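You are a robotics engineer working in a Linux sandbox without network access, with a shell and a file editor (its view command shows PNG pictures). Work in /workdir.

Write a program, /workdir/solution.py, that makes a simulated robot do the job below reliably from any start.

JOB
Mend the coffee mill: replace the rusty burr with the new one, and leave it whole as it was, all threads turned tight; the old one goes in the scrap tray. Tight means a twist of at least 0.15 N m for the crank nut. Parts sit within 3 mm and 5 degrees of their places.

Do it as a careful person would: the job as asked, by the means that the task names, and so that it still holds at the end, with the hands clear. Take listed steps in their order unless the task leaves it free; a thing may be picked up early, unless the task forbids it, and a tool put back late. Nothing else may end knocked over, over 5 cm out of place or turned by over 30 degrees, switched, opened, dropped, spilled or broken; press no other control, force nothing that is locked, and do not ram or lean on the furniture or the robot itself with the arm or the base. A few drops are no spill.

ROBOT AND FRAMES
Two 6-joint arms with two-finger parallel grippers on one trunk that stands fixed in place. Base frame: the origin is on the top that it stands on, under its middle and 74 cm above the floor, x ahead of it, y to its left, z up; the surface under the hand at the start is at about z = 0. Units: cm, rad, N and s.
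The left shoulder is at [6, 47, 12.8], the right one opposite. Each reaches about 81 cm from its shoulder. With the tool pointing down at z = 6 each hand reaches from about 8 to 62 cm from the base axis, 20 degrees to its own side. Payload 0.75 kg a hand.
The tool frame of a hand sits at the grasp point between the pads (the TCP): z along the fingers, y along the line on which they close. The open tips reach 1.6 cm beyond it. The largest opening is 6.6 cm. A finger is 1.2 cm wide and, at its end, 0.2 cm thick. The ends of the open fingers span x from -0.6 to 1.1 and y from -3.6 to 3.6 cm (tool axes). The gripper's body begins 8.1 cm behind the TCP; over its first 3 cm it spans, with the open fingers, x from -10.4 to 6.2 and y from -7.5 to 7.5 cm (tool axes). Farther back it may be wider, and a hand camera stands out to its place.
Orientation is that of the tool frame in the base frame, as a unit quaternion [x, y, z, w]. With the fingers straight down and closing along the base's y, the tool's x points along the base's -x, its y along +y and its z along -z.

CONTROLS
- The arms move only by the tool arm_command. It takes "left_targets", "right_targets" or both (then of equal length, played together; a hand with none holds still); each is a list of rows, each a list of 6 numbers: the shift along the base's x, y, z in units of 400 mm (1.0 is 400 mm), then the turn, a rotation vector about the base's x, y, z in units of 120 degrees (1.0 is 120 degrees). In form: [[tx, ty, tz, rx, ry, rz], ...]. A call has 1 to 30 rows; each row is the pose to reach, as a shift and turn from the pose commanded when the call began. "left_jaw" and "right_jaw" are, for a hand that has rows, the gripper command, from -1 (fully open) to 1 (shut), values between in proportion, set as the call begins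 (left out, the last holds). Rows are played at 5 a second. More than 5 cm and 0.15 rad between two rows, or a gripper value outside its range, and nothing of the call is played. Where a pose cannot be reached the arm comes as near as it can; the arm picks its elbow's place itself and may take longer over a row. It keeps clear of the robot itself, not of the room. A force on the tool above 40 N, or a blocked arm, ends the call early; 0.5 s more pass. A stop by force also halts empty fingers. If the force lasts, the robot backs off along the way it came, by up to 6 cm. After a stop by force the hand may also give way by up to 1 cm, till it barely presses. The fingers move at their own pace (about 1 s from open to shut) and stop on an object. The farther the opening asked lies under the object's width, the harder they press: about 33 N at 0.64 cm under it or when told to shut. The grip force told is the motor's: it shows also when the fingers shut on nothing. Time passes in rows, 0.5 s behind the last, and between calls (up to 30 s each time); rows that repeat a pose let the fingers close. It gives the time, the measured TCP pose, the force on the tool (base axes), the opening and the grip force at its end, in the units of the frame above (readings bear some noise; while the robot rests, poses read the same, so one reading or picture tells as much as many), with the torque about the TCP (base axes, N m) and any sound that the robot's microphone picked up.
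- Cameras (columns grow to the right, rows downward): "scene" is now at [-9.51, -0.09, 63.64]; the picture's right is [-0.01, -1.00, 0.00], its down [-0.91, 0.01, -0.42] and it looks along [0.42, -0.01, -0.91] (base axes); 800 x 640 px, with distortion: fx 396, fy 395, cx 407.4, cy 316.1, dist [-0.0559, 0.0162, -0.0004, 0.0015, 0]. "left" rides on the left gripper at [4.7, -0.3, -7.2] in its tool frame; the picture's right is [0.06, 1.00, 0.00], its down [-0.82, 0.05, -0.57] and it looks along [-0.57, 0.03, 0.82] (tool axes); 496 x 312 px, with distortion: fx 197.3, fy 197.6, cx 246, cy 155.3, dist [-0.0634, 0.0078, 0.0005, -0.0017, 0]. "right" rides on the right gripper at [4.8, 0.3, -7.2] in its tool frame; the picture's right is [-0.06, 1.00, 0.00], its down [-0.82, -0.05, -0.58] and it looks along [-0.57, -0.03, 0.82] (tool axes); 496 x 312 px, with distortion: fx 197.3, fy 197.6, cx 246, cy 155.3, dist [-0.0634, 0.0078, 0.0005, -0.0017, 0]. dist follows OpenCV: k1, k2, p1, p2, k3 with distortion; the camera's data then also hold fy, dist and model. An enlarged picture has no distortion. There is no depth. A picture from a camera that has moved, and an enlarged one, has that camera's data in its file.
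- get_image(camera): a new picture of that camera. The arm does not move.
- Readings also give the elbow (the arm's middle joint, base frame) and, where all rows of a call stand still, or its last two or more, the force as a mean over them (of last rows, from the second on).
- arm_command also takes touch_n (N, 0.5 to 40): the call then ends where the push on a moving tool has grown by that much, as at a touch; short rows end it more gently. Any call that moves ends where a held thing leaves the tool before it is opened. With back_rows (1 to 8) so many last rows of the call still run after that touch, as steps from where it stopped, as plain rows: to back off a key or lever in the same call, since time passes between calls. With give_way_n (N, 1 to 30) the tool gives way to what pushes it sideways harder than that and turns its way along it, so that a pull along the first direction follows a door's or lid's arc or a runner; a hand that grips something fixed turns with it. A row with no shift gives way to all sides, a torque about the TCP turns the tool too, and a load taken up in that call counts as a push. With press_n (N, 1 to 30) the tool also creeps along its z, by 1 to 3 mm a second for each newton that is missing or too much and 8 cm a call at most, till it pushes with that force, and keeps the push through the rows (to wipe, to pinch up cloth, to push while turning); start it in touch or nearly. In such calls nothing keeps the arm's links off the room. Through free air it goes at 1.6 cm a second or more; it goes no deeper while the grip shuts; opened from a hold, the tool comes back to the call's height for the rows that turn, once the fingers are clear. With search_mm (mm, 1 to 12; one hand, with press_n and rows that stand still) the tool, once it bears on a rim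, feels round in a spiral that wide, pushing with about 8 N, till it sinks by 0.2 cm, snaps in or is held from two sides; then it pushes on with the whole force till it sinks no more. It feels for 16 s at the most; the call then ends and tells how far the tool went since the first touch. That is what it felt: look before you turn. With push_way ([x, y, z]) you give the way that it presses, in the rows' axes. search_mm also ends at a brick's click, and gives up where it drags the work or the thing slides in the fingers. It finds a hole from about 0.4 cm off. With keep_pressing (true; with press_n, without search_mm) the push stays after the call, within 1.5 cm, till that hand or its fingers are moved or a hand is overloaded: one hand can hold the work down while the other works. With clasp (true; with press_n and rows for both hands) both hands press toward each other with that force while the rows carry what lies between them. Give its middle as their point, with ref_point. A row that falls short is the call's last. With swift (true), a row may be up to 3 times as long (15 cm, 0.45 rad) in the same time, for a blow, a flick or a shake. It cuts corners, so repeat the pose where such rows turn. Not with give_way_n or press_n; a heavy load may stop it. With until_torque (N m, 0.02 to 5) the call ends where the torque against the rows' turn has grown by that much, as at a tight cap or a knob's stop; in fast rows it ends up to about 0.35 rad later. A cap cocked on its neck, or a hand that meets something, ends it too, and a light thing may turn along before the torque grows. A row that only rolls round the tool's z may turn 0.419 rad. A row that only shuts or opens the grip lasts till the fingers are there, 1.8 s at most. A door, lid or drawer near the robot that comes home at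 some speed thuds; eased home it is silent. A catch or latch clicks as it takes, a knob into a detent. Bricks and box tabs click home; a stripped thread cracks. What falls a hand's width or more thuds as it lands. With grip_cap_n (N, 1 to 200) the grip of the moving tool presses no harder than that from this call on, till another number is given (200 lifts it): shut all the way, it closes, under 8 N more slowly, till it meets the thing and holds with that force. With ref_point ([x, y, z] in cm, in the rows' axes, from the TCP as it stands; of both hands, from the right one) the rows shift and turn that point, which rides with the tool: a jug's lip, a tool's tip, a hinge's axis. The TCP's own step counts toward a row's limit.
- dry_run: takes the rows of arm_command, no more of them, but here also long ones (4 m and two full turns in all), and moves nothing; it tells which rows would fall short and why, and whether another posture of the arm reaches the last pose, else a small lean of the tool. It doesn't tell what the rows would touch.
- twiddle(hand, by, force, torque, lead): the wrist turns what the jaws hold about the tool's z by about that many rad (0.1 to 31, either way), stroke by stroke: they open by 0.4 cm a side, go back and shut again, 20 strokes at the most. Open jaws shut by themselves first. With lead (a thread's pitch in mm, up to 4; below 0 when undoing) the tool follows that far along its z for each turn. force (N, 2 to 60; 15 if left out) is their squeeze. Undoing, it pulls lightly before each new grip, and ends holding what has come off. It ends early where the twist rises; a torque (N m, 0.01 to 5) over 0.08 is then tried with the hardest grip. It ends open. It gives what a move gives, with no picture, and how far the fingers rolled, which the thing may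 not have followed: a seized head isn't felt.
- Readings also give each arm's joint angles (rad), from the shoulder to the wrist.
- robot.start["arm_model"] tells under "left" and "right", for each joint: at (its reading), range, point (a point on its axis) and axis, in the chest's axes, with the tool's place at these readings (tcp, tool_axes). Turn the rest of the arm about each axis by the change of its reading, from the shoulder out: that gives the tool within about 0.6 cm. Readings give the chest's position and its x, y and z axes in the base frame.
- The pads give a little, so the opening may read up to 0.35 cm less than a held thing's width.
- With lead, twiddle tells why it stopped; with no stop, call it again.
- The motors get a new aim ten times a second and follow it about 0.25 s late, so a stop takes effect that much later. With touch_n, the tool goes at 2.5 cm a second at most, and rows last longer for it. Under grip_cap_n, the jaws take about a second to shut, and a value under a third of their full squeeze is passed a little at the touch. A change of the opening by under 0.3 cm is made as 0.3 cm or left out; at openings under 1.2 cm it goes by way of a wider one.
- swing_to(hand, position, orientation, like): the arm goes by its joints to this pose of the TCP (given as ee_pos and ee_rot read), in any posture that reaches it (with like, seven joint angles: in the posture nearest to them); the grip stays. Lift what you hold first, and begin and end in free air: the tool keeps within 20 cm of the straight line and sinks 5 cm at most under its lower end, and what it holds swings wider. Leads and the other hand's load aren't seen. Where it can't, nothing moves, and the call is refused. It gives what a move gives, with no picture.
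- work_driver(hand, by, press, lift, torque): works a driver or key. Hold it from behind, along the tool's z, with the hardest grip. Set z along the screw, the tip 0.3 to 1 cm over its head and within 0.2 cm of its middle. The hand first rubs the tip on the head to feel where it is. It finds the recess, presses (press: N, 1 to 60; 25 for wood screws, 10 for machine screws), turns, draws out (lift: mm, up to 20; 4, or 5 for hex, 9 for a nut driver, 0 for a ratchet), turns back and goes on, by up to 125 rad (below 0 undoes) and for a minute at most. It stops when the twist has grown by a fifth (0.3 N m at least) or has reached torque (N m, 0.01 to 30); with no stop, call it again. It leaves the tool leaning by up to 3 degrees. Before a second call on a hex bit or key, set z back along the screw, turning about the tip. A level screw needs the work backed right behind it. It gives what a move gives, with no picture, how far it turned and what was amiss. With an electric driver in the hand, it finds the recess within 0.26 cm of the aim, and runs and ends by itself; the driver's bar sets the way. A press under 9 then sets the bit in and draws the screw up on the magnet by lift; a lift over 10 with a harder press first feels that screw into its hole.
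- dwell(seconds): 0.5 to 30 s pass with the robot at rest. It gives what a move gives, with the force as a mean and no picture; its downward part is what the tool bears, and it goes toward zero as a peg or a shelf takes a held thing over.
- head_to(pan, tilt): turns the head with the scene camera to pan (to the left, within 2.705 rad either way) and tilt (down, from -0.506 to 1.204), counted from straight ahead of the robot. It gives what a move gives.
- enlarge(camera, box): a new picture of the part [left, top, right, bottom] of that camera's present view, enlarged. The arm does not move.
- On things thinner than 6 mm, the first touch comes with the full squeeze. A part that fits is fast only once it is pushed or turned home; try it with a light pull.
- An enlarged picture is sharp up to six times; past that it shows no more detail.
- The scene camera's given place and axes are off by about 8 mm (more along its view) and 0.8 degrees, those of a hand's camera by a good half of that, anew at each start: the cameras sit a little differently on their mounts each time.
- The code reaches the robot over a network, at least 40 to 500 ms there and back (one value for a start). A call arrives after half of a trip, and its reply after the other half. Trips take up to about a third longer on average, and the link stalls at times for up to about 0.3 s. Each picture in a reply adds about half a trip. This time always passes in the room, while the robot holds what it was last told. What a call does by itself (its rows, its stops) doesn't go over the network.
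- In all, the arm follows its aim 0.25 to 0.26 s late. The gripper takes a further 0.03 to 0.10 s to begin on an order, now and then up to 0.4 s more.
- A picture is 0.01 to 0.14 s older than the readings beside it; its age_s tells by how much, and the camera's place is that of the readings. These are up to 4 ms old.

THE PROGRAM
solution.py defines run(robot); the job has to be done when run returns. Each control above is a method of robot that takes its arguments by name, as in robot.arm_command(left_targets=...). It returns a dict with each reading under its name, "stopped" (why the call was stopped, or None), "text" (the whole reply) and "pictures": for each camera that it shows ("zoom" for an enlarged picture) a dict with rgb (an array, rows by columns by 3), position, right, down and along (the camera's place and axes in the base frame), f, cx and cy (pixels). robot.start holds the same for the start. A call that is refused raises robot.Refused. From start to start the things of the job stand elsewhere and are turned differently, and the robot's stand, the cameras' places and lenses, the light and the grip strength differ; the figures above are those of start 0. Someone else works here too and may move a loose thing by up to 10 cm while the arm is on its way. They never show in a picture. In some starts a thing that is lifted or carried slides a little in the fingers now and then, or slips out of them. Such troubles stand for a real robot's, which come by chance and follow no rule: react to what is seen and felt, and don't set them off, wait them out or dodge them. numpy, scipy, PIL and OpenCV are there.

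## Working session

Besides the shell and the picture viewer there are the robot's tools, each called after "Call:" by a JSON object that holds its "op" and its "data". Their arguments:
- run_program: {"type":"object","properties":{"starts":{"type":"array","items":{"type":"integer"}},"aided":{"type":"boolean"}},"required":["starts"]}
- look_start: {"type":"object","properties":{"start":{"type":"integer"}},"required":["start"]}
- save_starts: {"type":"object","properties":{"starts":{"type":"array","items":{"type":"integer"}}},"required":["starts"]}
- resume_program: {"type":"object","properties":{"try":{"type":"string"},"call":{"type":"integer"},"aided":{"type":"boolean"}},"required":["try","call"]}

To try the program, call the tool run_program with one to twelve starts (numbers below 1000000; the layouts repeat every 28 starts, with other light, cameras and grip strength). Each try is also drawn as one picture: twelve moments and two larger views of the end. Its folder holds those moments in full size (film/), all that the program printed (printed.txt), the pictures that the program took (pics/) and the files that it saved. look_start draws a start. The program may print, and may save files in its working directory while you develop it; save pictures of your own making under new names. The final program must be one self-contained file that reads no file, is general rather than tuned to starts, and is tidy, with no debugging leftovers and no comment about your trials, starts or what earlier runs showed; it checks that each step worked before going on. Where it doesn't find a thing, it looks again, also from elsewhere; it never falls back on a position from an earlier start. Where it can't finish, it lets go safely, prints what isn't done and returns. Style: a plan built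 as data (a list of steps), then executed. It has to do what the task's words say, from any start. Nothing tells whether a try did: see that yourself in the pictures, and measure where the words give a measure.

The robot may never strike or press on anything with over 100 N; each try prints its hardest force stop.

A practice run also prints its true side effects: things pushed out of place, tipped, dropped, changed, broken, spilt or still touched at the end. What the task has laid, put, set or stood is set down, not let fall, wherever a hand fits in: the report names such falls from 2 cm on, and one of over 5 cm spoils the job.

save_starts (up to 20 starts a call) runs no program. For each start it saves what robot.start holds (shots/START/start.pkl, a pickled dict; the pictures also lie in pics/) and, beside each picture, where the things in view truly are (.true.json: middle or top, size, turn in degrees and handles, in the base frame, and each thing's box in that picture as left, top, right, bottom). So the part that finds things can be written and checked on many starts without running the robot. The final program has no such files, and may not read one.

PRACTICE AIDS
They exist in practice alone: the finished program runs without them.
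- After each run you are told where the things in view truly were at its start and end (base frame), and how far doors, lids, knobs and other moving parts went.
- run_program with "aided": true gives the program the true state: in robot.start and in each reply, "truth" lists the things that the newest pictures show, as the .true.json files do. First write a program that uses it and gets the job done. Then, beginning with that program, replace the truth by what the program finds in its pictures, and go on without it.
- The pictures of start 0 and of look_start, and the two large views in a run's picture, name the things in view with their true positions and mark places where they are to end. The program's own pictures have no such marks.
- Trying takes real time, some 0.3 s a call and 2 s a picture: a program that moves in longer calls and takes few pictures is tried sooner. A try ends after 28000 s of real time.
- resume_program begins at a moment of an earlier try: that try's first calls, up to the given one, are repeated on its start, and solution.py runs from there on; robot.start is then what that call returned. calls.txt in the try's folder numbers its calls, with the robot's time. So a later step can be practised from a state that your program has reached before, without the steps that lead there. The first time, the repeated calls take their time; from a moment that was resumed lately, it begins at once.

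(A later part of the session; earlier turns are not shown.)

```bash
cd /workdir && cat job.py
```

```text
# ---------------------------------------------------------------- the job

PLAN = [
    ("survey", "new burr"),
    ("unscrew", "nut"),
    ("park", "nut"),
    ("park", "crank"),
    ("park", "ring"),
    ("park", "sleeve"),
    ("park", "hopper"),
    ("scrap", "rusty burr"),
    ("install", "new burr"),
    ("install", "hopper"),
    ("install", "sleeve"),
    ("install", "ring"),
    ("install", "crank"),
    ("install", "nut"),
    ("tighten", "nut"),
    ("finish", "rusty burr"),
]

PITCH = 0.12
THREAD = 0.75
STROKE = np.radians(240)
TIGHT = 0.15
CRANK_GRIP = np.radians(67.5)
CRANK_DRAG = np.radians(2)
TURNS = np.radians([0, 45, -45, 90, -90, 135, -135, 180])
LEANS = (0, 0.4, -0.4, -0.7)

# A way to grip or to put down: lay is how the tool will be turned when the part is put down again.
Option = namedtuple("Option", "cost tool width lay")


def opening_for(width):
    return min(width + 1.6, 6.6)


def backed(tool, distance):
    return tool @ rigid((0, 0, -distance))


def leant(angle):
    """The tool's turn with the fingers down, but leaning by this angle about the line on which they close."""
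    return rigid(turn=(0, angle, 0)) @ DOWN


def top_tool(part, place, yaw, tilt=0.0):
    """The tool's pose for gripping a part that stands at this place."""
    return placed(place[:3, 3] + (0, 0, part.grip - 1), yaw) @ leant(tilt) @ rigid((-0.15, 0, -1))


def top_grips(hand, part, place):
    """The ways to grip a part that stands at this place, the plain ones first; the others lean the tool."""
    if part.crank:
        yaws = [(yaw_of(place) + way * hand.side * CRANK_GRIP, 1 + way) for way in (-1, 1)]
    else:
        step = np.pi / 3 if part.name == "hopper" else np.pi / 6
        first = yaw_of(place) if part.period else 0
        yaws = [(yaw, 0.5 * abs(yaw)) for yaw in wrap(first + np.arange(0, 6.2, step))]
    return [Option(cost + 9 * abs(tilt), top_tool(part, place, yaw, tilt), part.width, leant(tilt) if tilt else DOWN)
            for tilt in LEANS for yaw, cost in yaws]


def leaning_tool(part, frame, lean, width):
    """The tool's pose with the pads round the frame's origin, and the tips clear of what the part lies on."""
    tool = frame @ leant(lean) @ rigid((-0.3, 0, -0.85))
    floor = max(carry(part.place, part.hull)[:, 2].min(), 0)
    tips = carry(tool, [(0.3, side * (width / 2 + 0.8), 1.6) for side in (-1, 1)])
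    return raised(tool, max(floor + 0.1 - tips[:, 2].min(), 0))


def righting_grips(part):
    """The ways to grip a fallen part with the tool leaning one way, to put it down leaning the other."""
    y, z, width = part.fall[2:]
    axis, point, options = part.place[:3, 2], carry(part.place, (0, y, z)), []
    lean, heading = np.arccos(axis[2]), np.arctan2(axis[1], axis[0])
    turns = TURNS if lean > 2.5 and not part.crank else [0]
    more = 0.33 * (lean > 2.5 and part.crank)
    swings = [(heading + turn, 0, 0.6, -0.88 - more) for turn in turns] + [(heading + np.pi, 1, -0.85, 0.6 + more)]
    for (yaw, cost, first, last), share in product(swings, (1, 0.65, 0.3)):
        first, cost = share * first, cost + 3 * (1 - share) + 0.1 * abs(wrap(yaw))
        lay = leant(np.clip(last, first - lean, first + lean))
        options.append(Option(cost, leaning_tool(part, placed(point, yaw), first, width), width, lay))
    return options


def shifting_grips(part):
    """The ways to grip a part that lies in a tight place, only to carry it into the open as it lies."""
    axis, options = part.place[:2, 2], []
    heading = np.arctan2(axis[1], axis[0]) if tilt_of(part.place) > 0.5 else 0
    for (y, corners), turn, tilt in product(part.bodies, TURNS, LEANS):
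        body = carry(part.place, solid(y, [(z, radius) for z, radius in corners if radius < 2.3]))
        frame = placed(body.mean(axis=0), heading + turn)
        across = carry(inv(frame), body)[:, 1]
        width = np.ptp(across)
        tool = leaning_tool(part, frame @ rigid((0, across.min() + width / 2, 0)), tilt, width)
        finger = grid((0.6, 0.6), (0.6, 0.2), (2.5, 0.5))
        fingers = finger[:, None] + [(0.3, side * (width / 2 + 1), -0.9) for side in (-1, 1)]
        if not part.contains(carry(inv(part.place) @ tool, fingers)).any():
            options.append(Option(5 + 2 * abs(tilt) + 0.5 * width, tool, width, leant(tilt)))
    return options


class Bench:
    """The hands, the mill and its parts, and the ways of finding where they are."""

    def __init__(self, robot):
        self.robot, self.parts = robot, make_parts()
        self.stack = [self.parts[name] for name in ("rusty burr", "hopper", "sleeve", "ring", "crank", "nut")]
        self.hands = Hand(robot, "left"), Hand(robot, "right")
        self.worker, self.scene_mill, self.first_scene, self.work_top = self.hands[1], np.eye(4), None, None
        self.rise, self.resets, self.news = 0.0, 0, np.zeros(MAP.shape[:2])

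    def other(self, hand):
        return self.hands[hand is self.hands[0]]

    def nearer(self, point):
        return self.hands[int(point[1] < 2.5)]

    def on_mill(self, name):
        return self.parts[name] in self.stack

    def rest(self, *hands):
        """Takes empty hands out of the way."""
        for hand in hands:
            goal = upright((24, 33 * hand.side, 27))
            if np.linalg.norm(gap(hand.pose, goal) * (1, 1, 1, 10, 10, 10)) > 2.5:
                hand.travel(goal)

    # ---- the scene

    def scene(self, box=None):
        if box is None:
            return Shot(self.robot.get_image(camera="scene")["pictures"]["scene"])
        return Shot(self.robot.enlarge(camera="scene", box=box)["pictures"]["zoom"], self.first_scene.top)

    def aligned(self, shot, hand):
        """A scene picture, shifted so that the mill stands in it where this hand has seen it."""
        shot = copy.copy(shot)
        shot.pose, shot.clear = rigid(hand.mill[:3, 3] - self.scene_mill[:3, 3]) @ shot.pose, shot.clear.copy()
        return shot

    def scene_tile(self, point, reach):
        """An enlarged scene picture of the work top round a point."""
        whole = self.first_scene
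        uv = whole.project(carry(inv(whole.pose), grid((reach, reach), (reach, reach), (0, 1)) + point))
        box = np.clip(np.r_[uv.min(axis=0), uv.max(axis=0)].round(), 0, np.tile(whole.size, 2))
        return self.aligned(self.scene(box.tolist()), self.worker)

    def seek(self, find, what):
        """Finds something in a scene picture without the hands in it, turning the head where need be."""
        self.rest(*self.hands)
        pan, tilt = self.robot.start["head pan, tilt"]
        found = find(self.scene())
        for turn in (0.35, -0.35):
            if found is None:
                self.robot.head_to(pan=pan + turn, tilt=tilt)
                found = find(self.scene())
                self.robot.head_to(pan=pan, tilt=tilt)
        if found is None:
            raise Mishap(f"the {what} is not to be seen")
        return found

    def seek_mill(self):
        """Tells the hands where the scene camera sees the mill, if that is a new place."""
        mill = self.seek(lambda shot: mill_in_scene(shot, self.on_mill("hopper")), "mill")
        dbg("scene mill", mill[:3, 3], np.degrees(yaw_of(mill)))
        if np.linalg.norm(gap(mill, self.scene_mill) * (1, 1, 1, 0, 0, 10)) > 1.5:
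            for hand in self.hands:
                hand.expect(rigid(hand.mill[:3, 3] - self.scene_mill[:3, 3]) @ mill)
            self.scene_mill, self.worker = mill, self.nearer(mill[:2, 3])

    def map_work_top(self):
        """Keeps a picture of the scene as it is at first, and the cells on which a part can lie."""
        self.first_scene = self.scene()
        self.work_top = largest_patch(bare_cells(self.first_scene, False, False)) & (np.linalg.norm(MAP, axis=-1) > 5)
        for hand in self.hands:
            self.work_top &= np.linalg.norm(MAP - hand.shoulder[:2], axis=-1) > 9

    def solids(self, hand, skip):
        """Points round each thing whose place is known, but for one part."""
        solids = [carry(hand.mill, points) for points in (MILL_FOOT, MILL_BODY, SPINDLE)]
        for part in self.parts.values():
            place = hand.mill @ placed((0, 0, part.seat), part.home_yaw or 0) if part in self.stack else part.place
            if part is not skip and place is not None:
                solids.append(carry(place, part.hull))
        return solids

    def masked(self, shot, solids, margin):
        for points in solids:
            wider = points[:, None] + grid((margin, margin), (margin, margin), (0, 1))
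            shot.cover(carry(inv(shot.pose), wider.reshape(-1, 3)))
        return shot

    def relief(self, hand, skip, fresh=False):
        """How high things stand on each cell of the map, but for one part. What is not bare is taken for a tray."""
        solids = self.solids(hand, skip)
        first = self.masked(self.aligned(self.first_scene, hand), solids, 0.6)
        bare = bare_cells(first, True, False)
        if fresh:
            bare = bare_cells(self.masked(self.aligned(self.scene(), hand), solids, 0.6), bare, bare)
        rims = 1.6 + widened(is_red(top_view(first, 1.0)) * top_view(first, 1.0, first.clear), 1.0)
        heights = np.float32(np.where(bare, 0, np.where(distance_transform_edt(~bare) * CELL < 2.2, rims, 0.4)))
        heights[0] = 40
        for points in sorted(solids, key=lambda points: points[:, 2].max()):
            cv2.fillConvexPoly(heights, cv2.convexHull(np.column_stack(cells_of(points)[::-1])), points[:, 2].max())
        return heights

    def choose(self, hand, part, options):
        """The cheapest option that keeps the hand clear of things and is in its reach, or None."""
        heights = widened(self.relief(hand, part), 0.4)
        points = np.array([[carry(backed(each.tool, back), hand_points(opening_for(each.width))) for each in options]
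                           for back in (0, 3, 5.5)])
        costs = [each.cost for each in options] + 4 * overlap(heights, points[0])
        clear = overlap(heights * (heights > 5), points).max(axis=0) < 1.5
        for index in [i for i in np.argsort(costs) if clear[i]][:24]:
            tool = options[index].tool
            if hand.reaches([*hand.route(backed(tool, 5.5)), backed(tool, 2.5), backed(tool, -0.7)]):
                dbg("choose", hand.name, tool[:3, 3], np.degrees([hand.yaw(tool), tilt_of(tool)]), options[index].cost, costs[index], min(costs))
                return options[index]
        dbg("choose none", hand.name, clear.sum())
        return None

    # ---- the mill

    def mill_outline(self, mill):
        curves = body_outline(mill, self.on_mill("hopper"))
        if self.on_mill("hopper"):
            curves += [c.weighed(0.4) for c in rim(mill @ rigid((0, 0, PLATE_Z)))]
        if not self.on_mill("nut"):
            curves += tip_outline(mill)
        elif self.rise == 0:
            curves += nut_outline(mill @ rigid((0, 0, self.parts["nut"].seat)))[:3]
        return curves

    def glance(self, hand, margin=1.2, least=0.62):
        """Looks at the mill from where the hand is; gives the picture if the mill is in it."""
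        shot = hand.look(carry(hand.mill, MILL_FOOT + MILL_BODY + SPINDLE), margin)
        if hand.part:
            shot.cover(carry(inv(hand.mount) @ hand.hold, hand.part.hull))
        seen = hand.sight(shot, self.mill_outline, 0.62, False) or hand.sight(shot, self.mill_outline, least, True)
        return shot if seen else None

    def sight(self, hand, margin=1.2):
        shot = self.glance(hand, margin) or self.glance(hand, margin + 4, 0.48)
        if shot is None:
            raise Mishap("the mill is not where it was")
        return shot

    def view_mill(self, hand, yaw, height, **options):
        """Goes over the mill and looks at it, once more if it has been moved."""
        self.rest(self.other(hand))
        for _ in range(3):
            was = hand.mill
            hand.travel(hand.mill @ upright((0, 0, height), yaw) @ rigid((1.5, 0, 0)), **options)
            shot = self.sight(hand)
            if np.linalg.norm(gap(hand.mill, was)[:2]) < 1.5:
                break
        return shot

    def inspect(self, hand, part, shot, play=0.25):
        """The part's pose in the mill's frame, from this picture of the mill or else from other sides.

        A part that has slipped may hang anywhere on the spindle, or lie elsewhere.
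        """
        seat = part.seat + self.rise * (part.name == "nut")
        heights = np.arange(seat, TIP_Z, 2 * play) if part.tumbled else [seat]
        spread = [0.05, 0.05, 0.3, *[0.05 if part.crank else 0.01] * 2, 0.1]
        for yaw in (None, -hand.side * 0.8, hand.side * 0.5):
            if yaw is not None:
                shot = self.view_mill(hand, yaw, 23)
            guesses = [inv(shot.pose) @ hand.mill @ placed((0, 0, z), part.home_yaw or 0) for z in heights]
            fits = [find_part(shot, part, guess, (0.1, 0.1, play), spread, np.pi) for guess in guesses]
            fit = max(filter(None, fits), key=lambda fit: fit.share, default=None)
            if fit and fit.share > (part.proof if part.tumbled else 0.4):
                part.tumbled = False
                return inv(hand.mill) @ shot.pose @ fit.pose
        part.tumbled = True
        self.search(part)
        self.stack.remove(part)
        raise Mishap(f"the {part.name} is not on the spindle")

    def crank_turn(self, hand):
        """How the crank stands in the mill's frame while the nut clamps it."""
        for yaw in (-0.6, 0.0, 0.9):
            shot = self.view_mill(hand, yaw, 24.5, opening=6.6)
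            fit = find_clamped_crank(shot, inv(shot.pose) @ raised(hand.mill, self.parts["crank"].seat))
            dbg("crank", fit.share, fit.support, np.degrees(yaw_of(inv(hand.mill) @ shot.pose @ fit.pose)), tru("crank"))
            if fit.share > 0.45 and fit.support > 18:
                return yaw_of(inv(hand.mill) @ shot.pose @ fit.pose)
        raise Mishap("the crank is not to be seen")

    # ---- loose parts

    def spot(self, shot, hand, part, point, reach):
        """The best fit of a loose part within reach of a point, with its place; or None."""
        higher = [points for points in self.solids(hand, part) + part.decoys if points[:, 2].max() > point[2] + 0.5]
        fits = []
        for fit in find_loose(self.masked(shot, higher, 0.1), part, point, reach):
            fit.place = shot.pose @ fit.pose
            cell = cells_of(carry(fit.place, part.hull.mean(axis=0)))
            fit.score += part.tumbled * (self.news[cell] - 0.15)
            fits += [fit] * bool(fit.score > 0.55 and self.work_top[cell])
        return max(fits, key=lambda fit: fit.score, default=None)

    def see(self, hand, part, reach):
        """Looks with the hand round the part's place, and corrects that; tells whether the part was seen."""
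        shot = hand.look(carry(part.place, part.hull), reach)
        fit = self.spot(shot, hand, part, part.middle(), reach + 2.3 * part.crank + part.tumbled)
< truncated lines 313-492 >
...out of reach."""
        other = self.other(hand)
        if self.pick(hand, part):
            return
        if self.pick(other, part):
            self.put_aside(other, shared=True)
            part.place = rigid(hand.mill[:3, 3] - other.mill[:3, 3]) @ part.place
            self.rest(other)
            if self.pick(hand, part):
                return
        if part not in self.stack:
            part.place, part.decoys = None, [*part.decoys, carry(part.place, part.hull)]
        raise Mishap(f"the {part.name} is out of reach")

    def resting_tool(self, hand):
        """The tool's pose, at no yaw, that rests the held part on a level top at the origin."""
        attitude = hand.lay @ hand.hold
        if attitude[2, 2] > 0.97:
            attitude = placed((0, 0, 0), yaw_of(attitude))
        tool = attitude @ inv(hand.hold)
        hull = carry(attitude, hand.part.hull)
        lowest = min(hull[:, 2].min(), carry(tool, hand_points(opening_for(hand.width)))[:, 2].min())
        return rigid(-np.r_[hull.mean(axis=0)[:2], lowest]) @ tool

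    def put_aside(self, hand, shared=False):
        """Puts the held part down where it has room, near the mill; shared: within reach of both hands."""
        heights = self.relief(hand, hand.part, fresh=True)
        margins = [(widened(heights, margin), weight) for margin, weight in ((0.8, 12), (1.6, 3), (2.8, 0.6))]
        cells = np.insert(MAP[::2, ::2].reshape(-1, 2), 2, 0, axis=1)
        away = np.linalg.norm(cells - hand.mill[:3, 3], axis=1)
        cost = away + 3 * np.maximum(14.5 - away, 0) + 12 * (np.abs(cells[:, 1]) < 10) * (not shared)
        cost += 1.5 * np.maximum(22 - np.linalg.norm(cells, axis=1), 0) + np.maximum(9 - cells[:, 0], 0)
        fit = (np.linalg.norm(cells, axis=1) > 14) & (cells[:, 0] > 5)
        for arm in self.hands if shared else [hand]:
            reach = np.linalg.norm(cells[:, :2] - arm.shoulder[:2], axis=1)
            cost += 3 * np.maximum(reach - 52, 0) + 2 * np.maximum(24 - reach, 0)
            fit &= reach < 55.5
        cells, cost, options = cells[fit], cost[fit], []
        for turn in TURNS:
            tool = placed((0, 0, 0), turn) @ self.resting_tool(hand)
            hull = carry(tool @ hand.hold, hand.part.hull[::2])
            points = np.vstack([hull * (1, 1, 0), (0, 0, 0), carry(tool, hand_points(opening_for(hand.width)))])
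            total = cost + sum(weight * overlap(wide, cells[:, None] + points) for wide, weight in margins)
            total += (4 if hand.lay is DOWN else 0.5) * abs(turn)
            best = peaks(cells, 1 / total, 5, 2)
            options += [Option(total[i], rigid(cells[i]) @ tool, hand.width, None) for i in best]
        self.set_down(hand, options)

    def set_down(self, hand, options):
        """Lowers the held part to the best of these places, lets go and looks whether it stands there."""
        part, option = hand.part, self.choose(hand, hand.part, options)
        if option is None:
            raise Mishap(f"there is no room for the {part.name}")
        place = option.tool @ hand.hold
        hand.travel(raised(option.tool, 2.5))
        sure = self.check_hold(hand)
        goal = place @ inv(hand.hold)
        hand.go(raised(goal, 0.8), pace=1.0, rest=False)
        hand.go(raised(goal, -0.3), pace=0.3)
        dbg("down", hand, goal)
        self.let_go(hand)
        part.place, part.tumbled, hand.trim = place, not sure, hand.trim * sure
        hand.go(backed(goal, 5.5), pace=1.5)
        if sure and not self.see(hand, part, 2):
            part.tumbled = True

    def thread_on(self, hand):
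        """Lowers the held part over the spindle, down to its seat."""
        part, yaw = hand.part, yaw_of(DOWN @ hand.hold)
        if part.period and part.home_yaw is not None:
            yaw += wrap(part.home_yaw + CRANK_DRAG * part.crank - yaw, part.period)
        lean = CRANK_LEAN if part.crank else np.eye(4)
        seat = part.seat + THREAD * (part.name == "nut")

        def over(z):
            return hand.mill @ placed((0, 0, z), yaw) @ inv(hand.hold @ lean)

        hand.travel(over(TIP_Z + 2.2) @ rigid((0, 8 * hand.side, 0) if part.name == "hopper" else (-2.2, 0, 0)))
        if not self.check_hold(hand):
            raise Mishap(f"the {part.name} sits badly in the fingers")
        self.sight(hand)
        hand.go(over(TIP_Z + 2.2), over(TIP_Z + 0.7))
        for _ in range(3):
            goal = over(TIP_Z + 0.7)
            hand.settle(goal, 0.05)
            self.check_hold(hand)
            if np.linalg.norm(gap(over(TIP_Z + 0.7), goal)[:2]) < 0.06:
                break
        dbg("over", hand, over(TIP_Z + 0.7))
        for depth, enough in ((0.8, 0.55), (1.2, 0.45)):
            hand.go(over(TIP_Z - depth), pace=0.25)
            self.check_hold(hand)
            foot = inv(hand.mill) @ hand.pose @ hand.hold @ lean
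            dbg("in", hand, over(TIP_Z - depth))
            dbg("foot", foot[:3, 3], np.degrees(foot[:2, 2]))
            if foot[2, 3] < max(TIP_Z - enough, seat + 0.2):
                break
        else:
            raise Mishap(f"the {part.name} does not go over the spindle")
        if part.name != "nut":
            hand.go(over(seat - 0.25), pace=0.5)
            dbg("seat", hand, over(seat))
        self.let_go(hand)
        self.stack.append(part)

    def check_seat(self, hand, part):
        """Sees that the part sits at its height on the spindle, and turns it to how it stood before."""
        for _ in range(4):
            if np.linalg.norm(gap(hand.pose, hand.mill)[:2]) < 2.5:
                hand.go(raised(hand.pose, 21.5 - hand.pose[2, 3]), pace=2.0)
                shot = self.sight(hand)
            else:
                shot = self.view_mill(hand, -hand.side * CRANK_GRIP * part.crank, 22.5)
            seat, wrong = self.inspect(hand, part, shot, 0.6), 0.0
            if part.period and part.home_yaw is not None:
                wrong = wrap(yaw_of(seat) - part.home_yaw - CRANK_DRAG * part.crank, part.period)
            dbg("sits", seat[2, 3] - part.seat, np.degrees(wrong))
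            if seat[2, 3] < part.seat + 0.35 and abs(wrong) < (0.03 if part.crank else 0.05):
                return
            tool = self.grip_on_spindle(hand, part, seat)
            tool[2, 3] = part.seat + part.grip
            hand.go(tool @ rigid(turn=(0, 0, wrong)), pace=0.4)
            self.let_go(hand)
            self.stack.append(part)
        raise Mishap(f"the {part.name} does not sit well")

    def recover(self):
        """After a mishap: gets the hands into free air, puts down what they hold, and looks for the mill anew."""
        for hand in self.hands:
            hand.trim = np.zeros(6)
            hand.sync()
            part, at_spindle = hand.part, np.linalg.norm(gap(hand.pose, hand.mill)[:2]) < 2.5
            if part and not hand.holds():
                hand.part, part.tumbled = None, True
                if at_spindle:
                    self.stack.append(part)
                    self.rise -= 0.1 * (part.name == "nut")
            if not hand.part:
                hand.jaws(min(max(hand.opening + 1, 3.4), 6.6))
            if at_spindle:
                hand.go(raised(hand.pose, max(0, TIP_Z + 1.8 + (part.grip if part else 2) - hand.pose[2, 3])), pace=0.9)
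        for hand in self.hands:
            if hand.part:
                self.put_aside(hand)
        self.seek_mill()


class Job(Handler):
    """The steps of the plan. Each can be begun again after a mishap."""

    def survey(self, burr):
        """Each hand looks at the mill from several sides; then the new burr is found."""
        self.seek_mill()
        self.map_work_top()
        helper = self.other(self.worker)
        for yaw in (1.5, 0.5):
            helper.travel(helper.mill @ upright((0, 7 * helper.side, 23), -helper.side * yaw))
            self.sight(helper, 5)
        for yaw, height in ((0, 25), (0, 22), (1.5, 23)):
            self.view_mill(self.worker, -self.worker.side * yaw, height)
        self.parts["crank"].home_yaw, burr.home_yaw = self.crank_turn(self.worker), 0.0
        self.search(burr)
        if not self.locate(self.nearer(burr.middle()), burr):
            burr.decoys.append(carry(burr.place, burr.hull))
            raise Mishap("the new burr is out of reach")

    def nut_height(self, hand, nut, shot):
        """How far over its seat the nut is seen to be."""
        return self.inspect(hand, nut, shot)[2, 3] - nut.seat

    def stroke(self, hand, nut, way, **options):
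        """Takes hold of the nut and turns it that way (1 undoes); tells whether it ran free to the end."""
        yaw = -hand.side * np.radians(40) - way * STROKE / 2
        if np.linalg.norm(hand.pose[:3, 3] - carry(hand.mill, (0, 0, nut.seat + nut.grip))) > 2:
            shot = self.view_mill(hand, yaw, 22, opening=4.2)
        else:
            hand.roll(yaw - hand.yaw(hand.pose), pace=0.4)
            shot = self.sight(hand)
        self.rise += 0.3 * (self.nut_height(hand, nut, shot) - self.rise)
        goal = upright(carry(hand.mill, (0, 0, nut.seat + self.rise + nut.grip)), yaw)
        if np.linalg.norm(gap(goal, hand.pose)[:3]) > 1:
            hand.go(raised(goal, 2), goal, pace=1.0)
        hand.settle(goal, 0.1)
        self.clasp(hand, nut, 20)
        height = hand.pose[2, 3]
        free = hand.roll(way * STROKE, rise=0.08 * way - 0.17, **options)
        dbg("turned", hand)
        if hand.pose[2, 3] > height + 0.22:
            hand.lower(raised(hand.pose, height - hand.pose[2, 3]), 0.3)
            dbg("lowered", hand)
        hand.jaws(4.2)
        self.rise += way * PITCH * STROKE / (2 * np.pi) * free
        return free

    def clasp(self, hand, nut, force):
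        hand.jaws(0, grip_cap_n=force)
        dbg("shut", hand)
        if abs(hand.opening - nut.width) > 0.3:
            raise Mishap("the fingers missed the nut")

    def pull_tight(self, hand, nut):
        """Creeps on with the hardest grip; gives the twist reached beyond the wrist's friction."""
        def creep():
            hand.roll(-0.04)
            return hand.last[hand.name + "_torque"][2]

        hand.roll(-hand.side * np.radians(10) - hand.yaw(hand.pose), pace=0.4)
        hand.settle(upright(carry(hand.mill, (0, 0, nut.seat + nut.grip)), hand.yaw(hand.pose)), 0.1)
        friction = np.mean([creep() for _ in range(6)][2:])
        self.clasp(hand, nut, 200)
        readings, best = [friction], 0.0
        for _ in range(24):
            readings.append(creep())
            twist = np.mean(readings[-2:]) - friction
            best = max(best, twist)
            if best > 1.7 * TIGHT or (best > 1.3 * TIGHT and twist < best - 0.08):
                break
        dbg("twist", friction, best, np.array(readings), hand.opening)
        hand.jaws(4.2)
        return best

    def unscrew(self, nut):
        for _ in range(18):
            if nut not in self.stack or self.rise >= THREAD + 0.07:
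                self.rise = THREAD
                return
            self.stroke(self.worker, nut, 1)
        raise Mishap("the nut does not come up")

    def park(self, part):
        if part.name == "nut" and self.rise < THREAD:
            self.unscrew(part)
        self.take(self.worker, part)
        self.put_aside(self.worker)

    def scrap(self, part):
        """Stands the part in the scrap tray, until it is seen there."""
        for _ in range(4):
            middle, filled = self.seek(tray_in_scene, "scrap tray")
            dbg("tray", middle, filled)
            if filled and part not in self.stack:
                return
            hand = self.nearer(middle)
            self.take(hand, part)
            middle = middle + hand.mill[:3, 3] - self.scene_mill[:3, 3]
            tool = self.resting_tool(hand)
            self.set_down(hand, [Option(abs(turn), placed(middle, turn) @ tool, hand.width, None) for turn in TURNS])
        raise Mishap(f"the {part.name} is not in the scrap tray")

    def install(self, part):
        if part not in self.stack:
            self.take(self.worker, part)
            self.thread_on(self.worker)
        if part.name == "nut":
            self.rise = THREAD
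            self.nut_height(self.worker, part, self.view_mill(self.worker, 0, 22))
        else:
            self.check_seat(self.worker, part)

    def tighten(self, nut):
        """Turns the nut down and tight; begins anew if the crank has been dragged from its place."""
        hand, crank = self.worker, self.parts["crank"]
        if nut not in self.stack:
            self.check_seat(hand, crank)
            self.install(nut)
        for _ in range(20):
            free = self.stroke(hand, nut, -1, pace=0.2, until_torque=0.17)
            twist = self.pull_tight(hand, nut) if not free or self.rise < -0.15 else 0.0
            if twist > 1.3 * TIGHT:
                print(f"nut tightened to {twist:.2f} N m")
                break
        else:
            raise Mishap("the nut does not come tight")
        hand.go(raised(hand.pose, 3))
        if self.nut_height(hand, nut, self.sight(hand)) > 0.3:
            raise Mishap("the nut binds before it is down")
        self.rise = 0.0
        wrong = abs(np.degrees(wrap(self.crank_turn(hand) - crank.home_yaw)))
        if wrong > 4:
            print(f"the crank is {wrong:.0f} degrees off its place")
            self.resets += 1
            if self.resets > 2:
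                raise Mishap("the crank does not point as it did")
            self.park(nut)
            self.tighten(nut)

    def finish(self, burr):
        """Sees that the old burr is still in the tray, and takes the hands away."""
        self.scrap(burr)
        self.rest(*self.hands)

    def attempt(self, *actions):
        """Tells whether the actions went through without a mishap."""
        try:
            for action in actions:
                action()
            return True
        except (Mishap, self.robot.Refused, np.linalg.LinAlgError) as mishap:
            print("mishap:", mishap)
            dbg("MISHAP", mishap)
            return False

    def do(self, step, name):
        def action():
            getattr(self, step)(self.parts[name])

        return self.attempt(action) or any(self.attempt(self.recover, action) for _ in range(6))

    def give_up(self):
        """Puts down what is held, by touch if it finds no better way, and takes the hands away."""
        self.attempt(self.recover)
        for hand in self.hands:
            if hand.part:
                self.attempt(lambda: hand.go(raised(hand.pose, 1.7 - hand.pose[2, 3]), pace=0.5, touch_n=12))
                self.attempt(lambda: self.let_go(hand))
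            self.attempt(lambda: self.rest(hand))


def run(robot):
    job = Job(robot)
    for index, (step, name) in enumerate(PLAN):
        if not job.do(step, name):
            job.give_up()
            print("not done:", "; ".join(f"{step} ({name})" for step, name in PLAN[index:]))
            return
    print("done")
```

```bash
cd /workdir && sed -n 310,495p job.py
```

```text
        """Looks with the hand round the part's place, and corrects that; tells whether the part was seen."""
        shot = hand.look(carry(part.place, part.hull), reach)
        fit = self.spot(shot, hand, part, part.middle(), reach + 2.3 * part.crank + part.tumbled)
        if fit:
            part.place, part.fall = fit.place, fit.fall
        return fit is not None

    def new_things(self, part):
        """Up to three points of the top where something lies that was not there at first; fits there count for more."""
        first = self.aligned(self.first_scene, self.worker)
        now = self.masked(self.aligned(self.scene(), self.worker), self.solids(self.worker, part) + part.decoys, 0.8)
        colours = top_view(first, 1)
        arms = cv2.erode(np.uint8((light(colours) < 0.35) & (np.abs(warmth(colours)) < 0.2)), np.ones((4, 4)))
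        gain = (detail(now) - 1.3 * detail(first) - 0.004) * (1 - widened(arms, 3)) * self.work_top
        self.news = 0.29 * ramp(widened(gain, 1.5), 0.008, 0.025)
        cells = np.insert(MAP.reshape(-1, 2), 2, 0, axis=1)
        dbg("new", [(*cells[i, :2].round().tolist(), round(float(gain.ravel()[i]), 4)) for i in peaks(cells, gain.ravel(), 6, 5)])
        return cells[peaks(cells, gain.ravel(), 6, 3)]

    def search(self, part):
        """Looks for a part where something new lies, then all over the top, then with the hands by the mill."""
        def from_above(point, reach):
            return self.spot(self.scene_tile(point, reach + 2), self.worker, part, point, reach)

        def on_plate(hand, yaw):
            self.view_mill(hand, yaw, 25, opening=6.6)
            point = raised(hand.mill, PLATE_Z)[:3, 3]
            return self.spot(hand.look(np.array([point]), 9), hand, part, point, 6.5)

        def from_hand(hand, x, yaw):
            tool = hand.mill @ upright((x, 10 * hand.side, 21), yaw)
            point = carry(tool, (-5, 0, 21))
            self.rest(self.other(hand))
            hand.travel(tool, opening=6.6)
            return self.spot(hand.look(np.array([point]), 15), hand, part, point, 13)

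        self.rest(*self.hands)
        best = None
        for looks in ((from_above(point, 4 + 1.2 * part.hull[:, 0].max()) for point in self.new_things(part)),
                      (from_above((x, y, 0), 15) for x in (34, 8) for y in (-41, -14, 14, 41)),
                      (from_hand(hand, x, -hand.side * yaw) for hand in self.hands for x, yaw in ((9.5, 1.57), (3, 0))),
                      (on_plate(self.worker, -self.worker.side * yaw) for yaw in (0, 1.57) if part.tumbled)):
            for fit in filter(None, looks):
                best = fit if best is None or fit.score > best.score else best
                if best.score > 0.8 + 0.14 * part.tumbled:
                    break
            if best and best.score > 0.68:
                break
        if best is None:
            part.decoys = []
            raise Mishap(f"the {part.name} is not to be seen")
        part.place, part.fall = best.place, best.fall

    def locate(self, hand, part):
        """Brings the open hand over a loose part and finds how it lies; tells whether it is in reach."""
        for _ in range(6):
            if part.place is None:
                self.search(part)
            middle = part.middle()
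            place = placed(middle) if part.fall else placed((*part.place[:2, 3], middle[2]), yaw_of(part.place))
            options = top_grips(hand, part, raised(place, 2 * part.tumbled))
            higher = [each._replace(cost=each.cost + 9, tool=raised(each.tool, 5)) for each in options]
            over = self.choose(hand, part, options + higher)
            if over is None:
                return False
            self.rest(self.other(hand))
            hand.travel(backed(over.tool, 5.5), opening=6.6 if part.tumbled else opening_for(part.width))
            if self.see(hand, part, 3):
                if np.linalg.norm(part.middle() - middle) < 1.5:
                    return True
                continue
            hand.go(raised(hand.pose, np.clip(hand.ceiling(hand.pose) - hand.pose[2, 3] - 1, 0, 8)))
            if not self.see(hand, part, 13):
                part.decoys += [carry(part.place, part.hull)] * part.tumbled
                part.place, part.tumbled = None, True
        raise Mishap(f"the {part.name} is not to be found")


class Handler(Bench):
    """Takes parts, puts them down and threads them on the spindle."""

    def check_hold(self, hand):
        """Finds how the part sits in the fingers; tells whether it is seen to hang upright."""
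        part = hand.part
        if not hand.holds():
            raise Mishap(f"the {part.name} is not in the fingers")
        if hand.lay is not DOWN:
            return False
        shot = hand.look(carry(hand.pose @ hand.hold, part.hull), 0.6)
        for reach, lean in (((0.5, 0.5, 0.36), 0.025), ((0.9, 0.3, 0.84), 0.1)):
            fit = find_part(shot, part, inv(hand.mount) @ hand.hold, reach, [0.3, 0.3, 0.2, lean, lean, 0.1], 8 * lean)
            if fit and fit.share > 0.4:
                hand.hold = hand.mount @ fit.pose
                return hand.hold[2, 2] < -0.97
        return False

    def grip(self, hand, part, option):
        """Comes at a part along the fingers and takes hold."""
        hand.go(backed(option.tool, 2), opening=opening_for(option.width))
        hand.settle(backed(option.tool, 2), 0.12)
        hand.lower(option.tool, 0.7)
        dbg("at", hand, option.tool)
        before, part.tumbled = hand.pose, True
        if np.linalg.norm(gap(option.tool, before)[:3]) > 0.6:
            raise Mishap(f"the fingers do not get round the {part.name}")
        hand.jaws(0, grip_cap_n=200)
        dbg("shut", hand)
        if abs(hand.opening - option.width) > (0.3 if option.lay is DOWN else 0.4 * option.width):
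            raise Mishap(f"the fingers missed the {part.name}")
        place = part.place if part.period or part.fall else placed(part.place[:3, 3], hand.yaw(before))
        hand.part, hand.hold, hand.width, hand.lay = part, inv(before) @ place, hand.opening, option.lay
        hand.hold[1, 3] *= option.lay is not DOWN
        part.place, part.fall, part.tumbled, part.decoys = None, None, False, []

    def let_go(self, hand):
        hand.jaws(opening_for(hand.width))
        hand.part = None

    def grip_on_spindle(self, hand, part, seat):
        """Takes hold of a part that was seen at this pose in the mill's frame; gives the tool's pose."""
        z = max(seat[2, 3] - 0.35, part.seat + self.rise * (part.name == "nut"))
        part.place, part.fall = hand.mill @ placed((0, 0, z), yaw_of(seat)), None
        yaw = wrap(yaw_of(part.place), part.period) if part.period else 0
        tool = top_tool(part, part.place, yaw - hand.side * CRANK_GRIP * part.crank)
        self.grip(hand, part, Option(0, tool, part.width, DOWN))
        self.stack.remove(part)
        return tool

    def take_off(self, hand, part):
        """Lifts the uppermost part off the spindle."""
        shot = self.view_mill(hand, -hand.side * CRANK_GRIP * part.crank, 22.5, opening=opening_for(part.width))
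        seat = self.inspect(hand, part, shot)
        if part.home_yaw is None:
            part.home_yaw = yaw_of(seat)
        tool = self.grip_on_spindle(hand, part, seat)
        hand.go(raised(tool, TIP_Z + 1.8 + part.grip - tool[2, 3]), pace=0.9)
        self.check_hold(hand)
        if part.name == "nut" and not self.glance(hand):
            hand.go(tool, pace=0.3)
            self.let_go(hand)
            self.stack.append(part)
            self.rise -= 0.2
            raise Mishap("the nut is still on its thread")

    def aim_anew(self, hand, part, option):
        """The same grip, shifted by what the hand sees once it leans and points that way."""
        hand.travel(backed(option.tool, 5.5), opening=6.6)
        place, fall, point = part.place, part.fall, carry(option.tool, (0.3, 0, 0.85))
        if self.see(hand, part, 1.5) and part.fall == fall and place[:3, 2] @ part.place[:3, 2] > 0.9:
            held = carry(inv(place), point) * (part.crank, part.crank, 1)
            shift = (carry(part.place, held) - carry(place, held)) * (1, 1, fall is None)
            dbg("anew", shift)
            if np.linalg.norm(shift) < 1.2:
                part.place = rigid(shift) @ place
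                return option._replace(tool=rigid(shift) @ option.tool)
        part.place, part.fall = place, fall
        return option

    def pick(self, hand, part):
        """Picks a part up, first standing it up in the open if need be; tells whether it was in reach."""
        if part in self.stack:
            if hand is not self.worker and hand.ceiling(hand.mill) < 24.5:
                return False
            self.take_off(hand, part)
            return True
        for _ in range(8):
            if not self.locate(hand, part):
                return False
            grips = righting_grips(part) if part.fall else top_grips(hand, part, part.place)
            option = self.choose(hand, part, grips + shifting_grips(part))
            if option is None:
                return False
            if part.fall or np.linalg.norm(gap(backed(option.tool, 5.5), hand.pose)[3:]) > 0.3:
                option = self.aim_anew(hand, part, option)
            self.grip(hand, part, option)
            hand.go(backed(hand.pose, 3), pace=1.0)
            if self.check_hold(hand):
                return True
            self.put_aside(hand)
        raise Mishap(f"the {part.name} does not come to sit well in the fingers")

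    def take(self, hand, part):
        """Gets a part into this hand, passed on by the other one if it is out of reach."""
        other = self.other(hand)
        if self.pick(hand, part):
            return
```

```bash
cd /workdir && cat arm.py
```

```text
# ---------------------------------------------------------------- the arms

JOINTS = [0, 1, 3, 4, 5, 6]
ARM_LENGTH = 59.0
HAND_LENGTH = 20.0


class Mishap(Exception):
    """Something did not go as expected."""


def between(a, b, pace, turn_pace, least=1):
    """Evenly spaced poses after a, up to b."""
    step = gap(b, a)
    count = max(least, int(np.ceil(max(np.linalg.norm(step[:3]) / pace, np.linalg.norm(step[3:]) / turn_pace))))
    return [moved(a, step * (i + 1) / count) for i in range(count)]


def upright(point, yaw=0.0):
    """A tool pose with the fingers down; the camera looks from behind towards yaw."""
    return placed(point, yaw) @ DOWN


def tool_pose(reply, name):
    return rigid(reply[name + "_ee_pos"], Rotation.from_quat(reply[name + "_ee_rot"]).as_rotvec())


def rows_of(steps):
    return (np.array(steps) / np.repeat([40, np.radians(120)], 3)).tolist()


class Arm:
    """Moves one arm through true poses, allowing for its joints' offsets, sag and friction."""

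    def __init__(self, robot, name):
        self.robot, self.name, self.side = robot, name, 1 if name == "left" else -1
        self.model = robot.start["arm_model"][name]
        self.chest = rigid(robot.start["chest position"])
        self.shoulder = carry(self.chest, self.model["point"][1])
        self.offsets, self.trim, self.way = np.zeros(6), np.zeros(6), np.zeros(6)
        self.note(robot.start)
        self.sync()

    def note(self, reply):
        self.last, key = reply, self.name + "_"
        self.read = tool_pose(reply, self.name)
        self.angles = np.array(reply[key + "joint angles"])[JOINTS]
        self.opening = reply[key + "opening"]
        return reply

    def chain(self, angles):
        """The tool's pose at these angles, and how it shifts and turns for one rad of each joint."""
        pose, axes, points = self.chest, [], []
        for i, angle in zip(JOINTS, angles):
            axis, point = unit(np.array(self.model["axis"][i])), np.array(self.model["point"][i])
            axes.append(pose[:3, :3] @ axis)
            points.append(carry(pose, point))
            pose = pose @ rigid(point, axis * (angle - self.model["at"][i])) @ rigid(-point)
        pose = pose @ rigid(self.model["tcp"], Rotation.from_matrix(np.transpose(self.model["tool_axes"])).as_rotvec())
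        return pose, np.vstack([np.cross(axes, pose[:3, 3] - points).T, np.transpose(axes)])

    def bias(self, angles, offsets):
        """What takes a pose as it is read to the true one."""
        return self.chain(angles + offsets)[0] @ inv(self.chain(angles)[0])

    @property
    def pose(self):
        return self.bias(self.angles, self.offsets) @ self.read

    def yaw(self, pose):
        """The yaw of a tool pose, counted within the wrist's range."""
        x, y = pose[:2, 3] - self.shoulder[:2]
        return np.arctan2(y, x) + wrap(yaw_of(pose @ DOWN) - np.arctan2(y, x))

    def ceiling(self, pose):
        """How high the TCP gets over the place of this pose, with the fingers down."""
        room = ARM_LENGTH ** 2 - np.sum((pose[:2, 3] - self.shoulder[:2]) ** 2)
        return self.shoulder[2] - HAND_LENGTH + np.sqrt(max(room, 0))

    def lead(self, slopes, way):
        """How far each joint's aim must lie from it, to move that way against weight and friction."""
        reach = np.linalg.norm(slopes[:2, 0])
        middle = np.array([0, -0.52 * reach, -5, 0, 0, 0])
        friction = np.array([2.5, 2 + 0.42 * reach, 6, 2.5, 5, 3.5])
        return (middle + friction * way) / 1000 + self.trim

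    def resting_aim(self):
        """The command that keeps the arm where it is."""
        slopes = self.chain(self.angles)[1]
        return moved(self.read, slopes @ self.lead(slopes, 0))

    def sync(self):
        """Makes the commanded pose a known one."""
        self.aim = self.resting_aim()
        self.note(self.robot.swing_to(hand=self.name, position=self.aim[:3, 3].tolist(),
                                      orientation=Rotation.from_matrix(self.aim[:3, :3]).as_quat().tolist(),
                                      like=self.last[self.name + "_joint angles"]))

    def command(self, steps, opening=None, **options):
        """Plays shifts and turns from the commanded pose; tells whether all were played."""
        if opening is not None:
            options[self.name + "_jaw"] = float(np.clip(1 - opening / 3.3, -1, 1))
        options[self.name + "_targets"] = rows_of(steps)
        stopped = self.note(self.robot.arm_command(**options))["stopped"]
        if "out of reach" in self.last["text"]:
            self.sync()
            raise Mishap(f"the {self.name} hand falls short")
        self.aim = self.resting_aim() if stopped else moved(self.aim, steps[-1])
        if stopped and not ("until_torque" in options and "torque" in stopped):
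            raise Mishap(stopped)
        return not stopped

    def trace(self, path):
        """For each true pose of a path: the pose as it would read, the joints' angles and their slopes."""
        angles, residue = self.angles, gap(self.read, self.chain(self.angles)[0])
        for pose in path:
            for _ in range(2):
                read = inv(self.bias(angles, self.offsets)) @ pose
                end, slopes = self.chain(angles)
                angles = angles + np.clip(np.linalg.solve(slopes, gap(read, end) - residue), -0.3, 0.3)
            yield read, angles, slopes

    def room(self, angles):
        """How far each joint is from the end of its range; the wrist is not to be straightened."""
        low, high = np.array(self.model["range"])[JOINTS].T
        low[4] = 0.2
        return np.minimum(angles - low, high - angles)

    def reaches(self, path):
        """Tells whether the arm can follow the path with room to spare."""
        reads, angles, _ = zip(*self.trace(path))
        if np.any(self.room(np.array(angles)) < np.minimum(0.1, self.room(self.angles) - 0.08)):
            return False
        steps = [gap(read, self.aim) for read in reads[::-(len(reads) // 20 + 1)][::-1]]
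        return "short" not in self.robot.dry_run(**{self.name + "_targets": rows_of(steps)})["text"]

    def follow(self, path, rest=True, **options):
        """Moves through true poses, one a row. With rest, each joint ends in the middle of its friction."""
        mark, aims = self.angles, [self.aim]
        for read, angles, slopes in self.trace(path):
            turned = np.abs(angles - mark) > 0.003
            self.way = np.where(turned, np.sign(angles - mark), self.way)
            mark = np.where(turned, angles, mark)
            aims += between(aims[-1], moved(read, slopes @ self.lead(slopes, self.way)), 4.9, 0.145)
        aims = aims[1:] + aims[-1:]
        if rest:
            self.way = np.zeros(6)
            aims.append(moved(read, slopes @ self.lead(slopes, 0)))
        while aims:
            turns = np.abs([self.yaw(aim) - self.yaw(self.aim) for aim in aims[:30]])
            count = int(np.argmax(turns > 2.8)) or len(turns)
            self.command([gap(aim, self.aim) for aim in aims[:count]], **options)
            aims = aims[count:]

    def line(self, a, b, pace):
        """Poses after a, up to b, turning the way that the wrist allows."""
        turn = self.yaw(b) - self.yaw(a)
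        unturned = moved(b, np.r_[0, 0, 0, 0, 0, -turn])
        poses = between(a, unturned, pace, 0.12, max(1, int(np.ceil(abs(turn) / 0.125))))
        return [moved(pose, np.r_[0, 0, 0, 0, 0, turn * (i + 1) / len(poses)]) for i, pose in enumerate(poses)]

    def go(self, *poses, pace=3.0, **options):
        path = [self.pose]
        for pose in poses:
            path += self.line(path[-1], pose, pace)
        self.follow(path[1:], **options)

    def settle(self, goal, within, tries=6):
        """Comes at the goal again and again, every joint moving, till it is within so much of it."""
        for count in range(tries):
            miss, slopes = gap(goal, self.pose), self.chain(self.angles)[1]
            if np.linalg.norm(miss[:2]) < within and abs(miss[2]) < 2.5 * within:
                return
            if count:
                share = 0.25 + 0.5 * ramp(np.linalg.norm(miss[:3]), 0.2, 0.5)
                self.trim = np.clip(self.trim + share * np.linalg.solve(slopes, np.clip(miss, -0.6, 0.6)), -0.02, 0.02)
            back = moved(goal, -slopes @ [0.010, 0, 0.02, 0.012, -0.025, 0.012])
            self.follow([*between(self.pose, back, 3, 0.12), back, *between(back, goal, 9, 9, 3)])

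    def lower(self, goal, pace):
        """Goes down to the goal, and on by what it falls short."""
        self.go(goal, pace=pace)
        short = self.pose[2, 3] - goal[2, 3]
        if short > 0.12:
            self.go(raised(goal, -min(short, 0.35)))

    def roll(self, angle, rise=0.0, pace=0.3, **options):
        """Turns the last joint alone, anticlockwise as seen from above."""
        count = int(np.ceil(abs(angle) / pace))
        whole = np.r_[0, 0, rise, -self.aim[:3, 2] * angle]
        return self.command([whole * min(i + 1, count) / count for i in range(count + 1)], **options)

    def jaws(self, opening, **options):
        self.command(np.zeros((2, 6)), opening=opening, **options)


class Hand(Arm):
    """An arm with its camera. Each sight of the mill improves joint offsets, camera mount and the mill's place."""

    def __init__(self, robot, name):
        super().__init__(robot, name)
        self.lens = Shot(robot.start["pictures"][name])
        self.mount = fit_mount(self.lens, self.opening, inv(tool_pose(robot.start, name)) @ self.lens.pose)
        self.mill, self.stand = np.eye(4), np.zeros(3)
        self.doubt = np.diag(np.square([0.015, 0.015, 0.02, 0.035, 0.035, 0.035, 0, 0, 0] + [0.04] * 3 + [0.006] * 3))
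        self.part = self.hold = self.width = self.lay = None

    def expect(self, mill):
        """Takes the scene camera's word for where the mill stands."""
        self.mill, self.stand = mill, np.r_[mill[:2, 3], yaw_of(mill)]
        self.doubt[6:9] = self.doubt[:, 6:9] = 0
        self.doubt[6:9, 6:9] = np.diag(np.square([1.1, 1.1, 0.012]))

    def holds(self):
        return self.part is not None and abs(self.opening - self.width) < 0.45

    def look(self, points, margin):
        """A picture from the hand of these points and a margin round them, with the camera's true pose."""
        points = carry(inv(self.pose @ self.mount), points)
        box = self.lens.box_round(points, margin)
        shot = Shot(self.robot.enlarge(camera=self.name, box=box)["pictures"]["zoom"], self.lens.top)
        shot.pose = self.pose @ self.mount
        cover_fingers(shot, inv(self.mount), self.opening)
        return shot

    def sight(self, shot, outline, least, shifted):
        """Fits the mill in a picture just taken; tells whether at least this share of its outline was there."""
        def seen(state):
            camera = self.bias(self.angles, state[:6]) @ self.read @ rigid(state[9:12], state[12:]) @ self.mount
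            return inv(camera) @ placed((*state[6:8], 0), state[8]) @ rigid((0, 0, 12))

        state = np.r_[self.offsets, self.stand, np.zeros(6)]
        drift = [4, 4, 0.25] if shifted else [0.03, 0.03, 0.002]
        doubt = self.doubt + np.diag(np.square([0.0004] * 6 + drift + [0] * 6))
        middle = seen(state)
        slopes = np.column_stack([gap(inv(middle) @ seen(state + 1e-4 * e), np.eye(4)) / 1e-4 for e in np.eye(15)])
        prior = slopes @ doubt @ slopes.T + np.diag(np.square([0.03] * 3 + [0.002] * 3))
        fit = find_mill(shot, outline, middle @ rigid((0, 0, -12)), prior)
        if fit.share < least or fit.support < (60 if shifted and np.linalg.norm(fit.nudge[:2]) > 0.3 else 15):
            return False
        gain = doubt @ slopes.T @ inv(prior)
        self.offsets, self.stand, shift, turn = np.split(state + gain @ fit.nudge, [6, 9, 12])
        self.mount = rigid(shift, turn) @ self.mount
        self.doubt = doubt - gain @ (prior - fit.doubt) @ gain.T
        shot.pose = self.pose @ self.mount
        mill = shot.pose @ fit.pose
        self.mill = placed(carry(mill, (0, 0, 15)) - (0, 0, 15), yaw_of(mill))
        return True

    def route(self, goal):
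        """The way up, across and down to the goal, high over the mill where it leads near it."""
        start, hang = self.pose, max(1.6, *carry(self.hold, self.part.hull)[:, 2]) if self.part else 1.6
        across = self.line(start, goal, 3.0)
        near = min(np.linalg.norm(pose[:2, 3] - self.mill[:2, 3]) for pose in [start, *across]) < 13.5
        level = hang + (TIP_Z + 1.8 if near else 7.0)
        path = [start.copy(), *across]
        for pose in path:
            pose[2, 3] = min(max(pose[2, 3], level), self.ceiling(pose))
        return [*between(start, path[0], 3, 0.12), *path[1:], *between(path[-1], goal, 3, 0.12)]

    def travel(self, goal, **options):
        self.follow(self.route(goal), **options)
```

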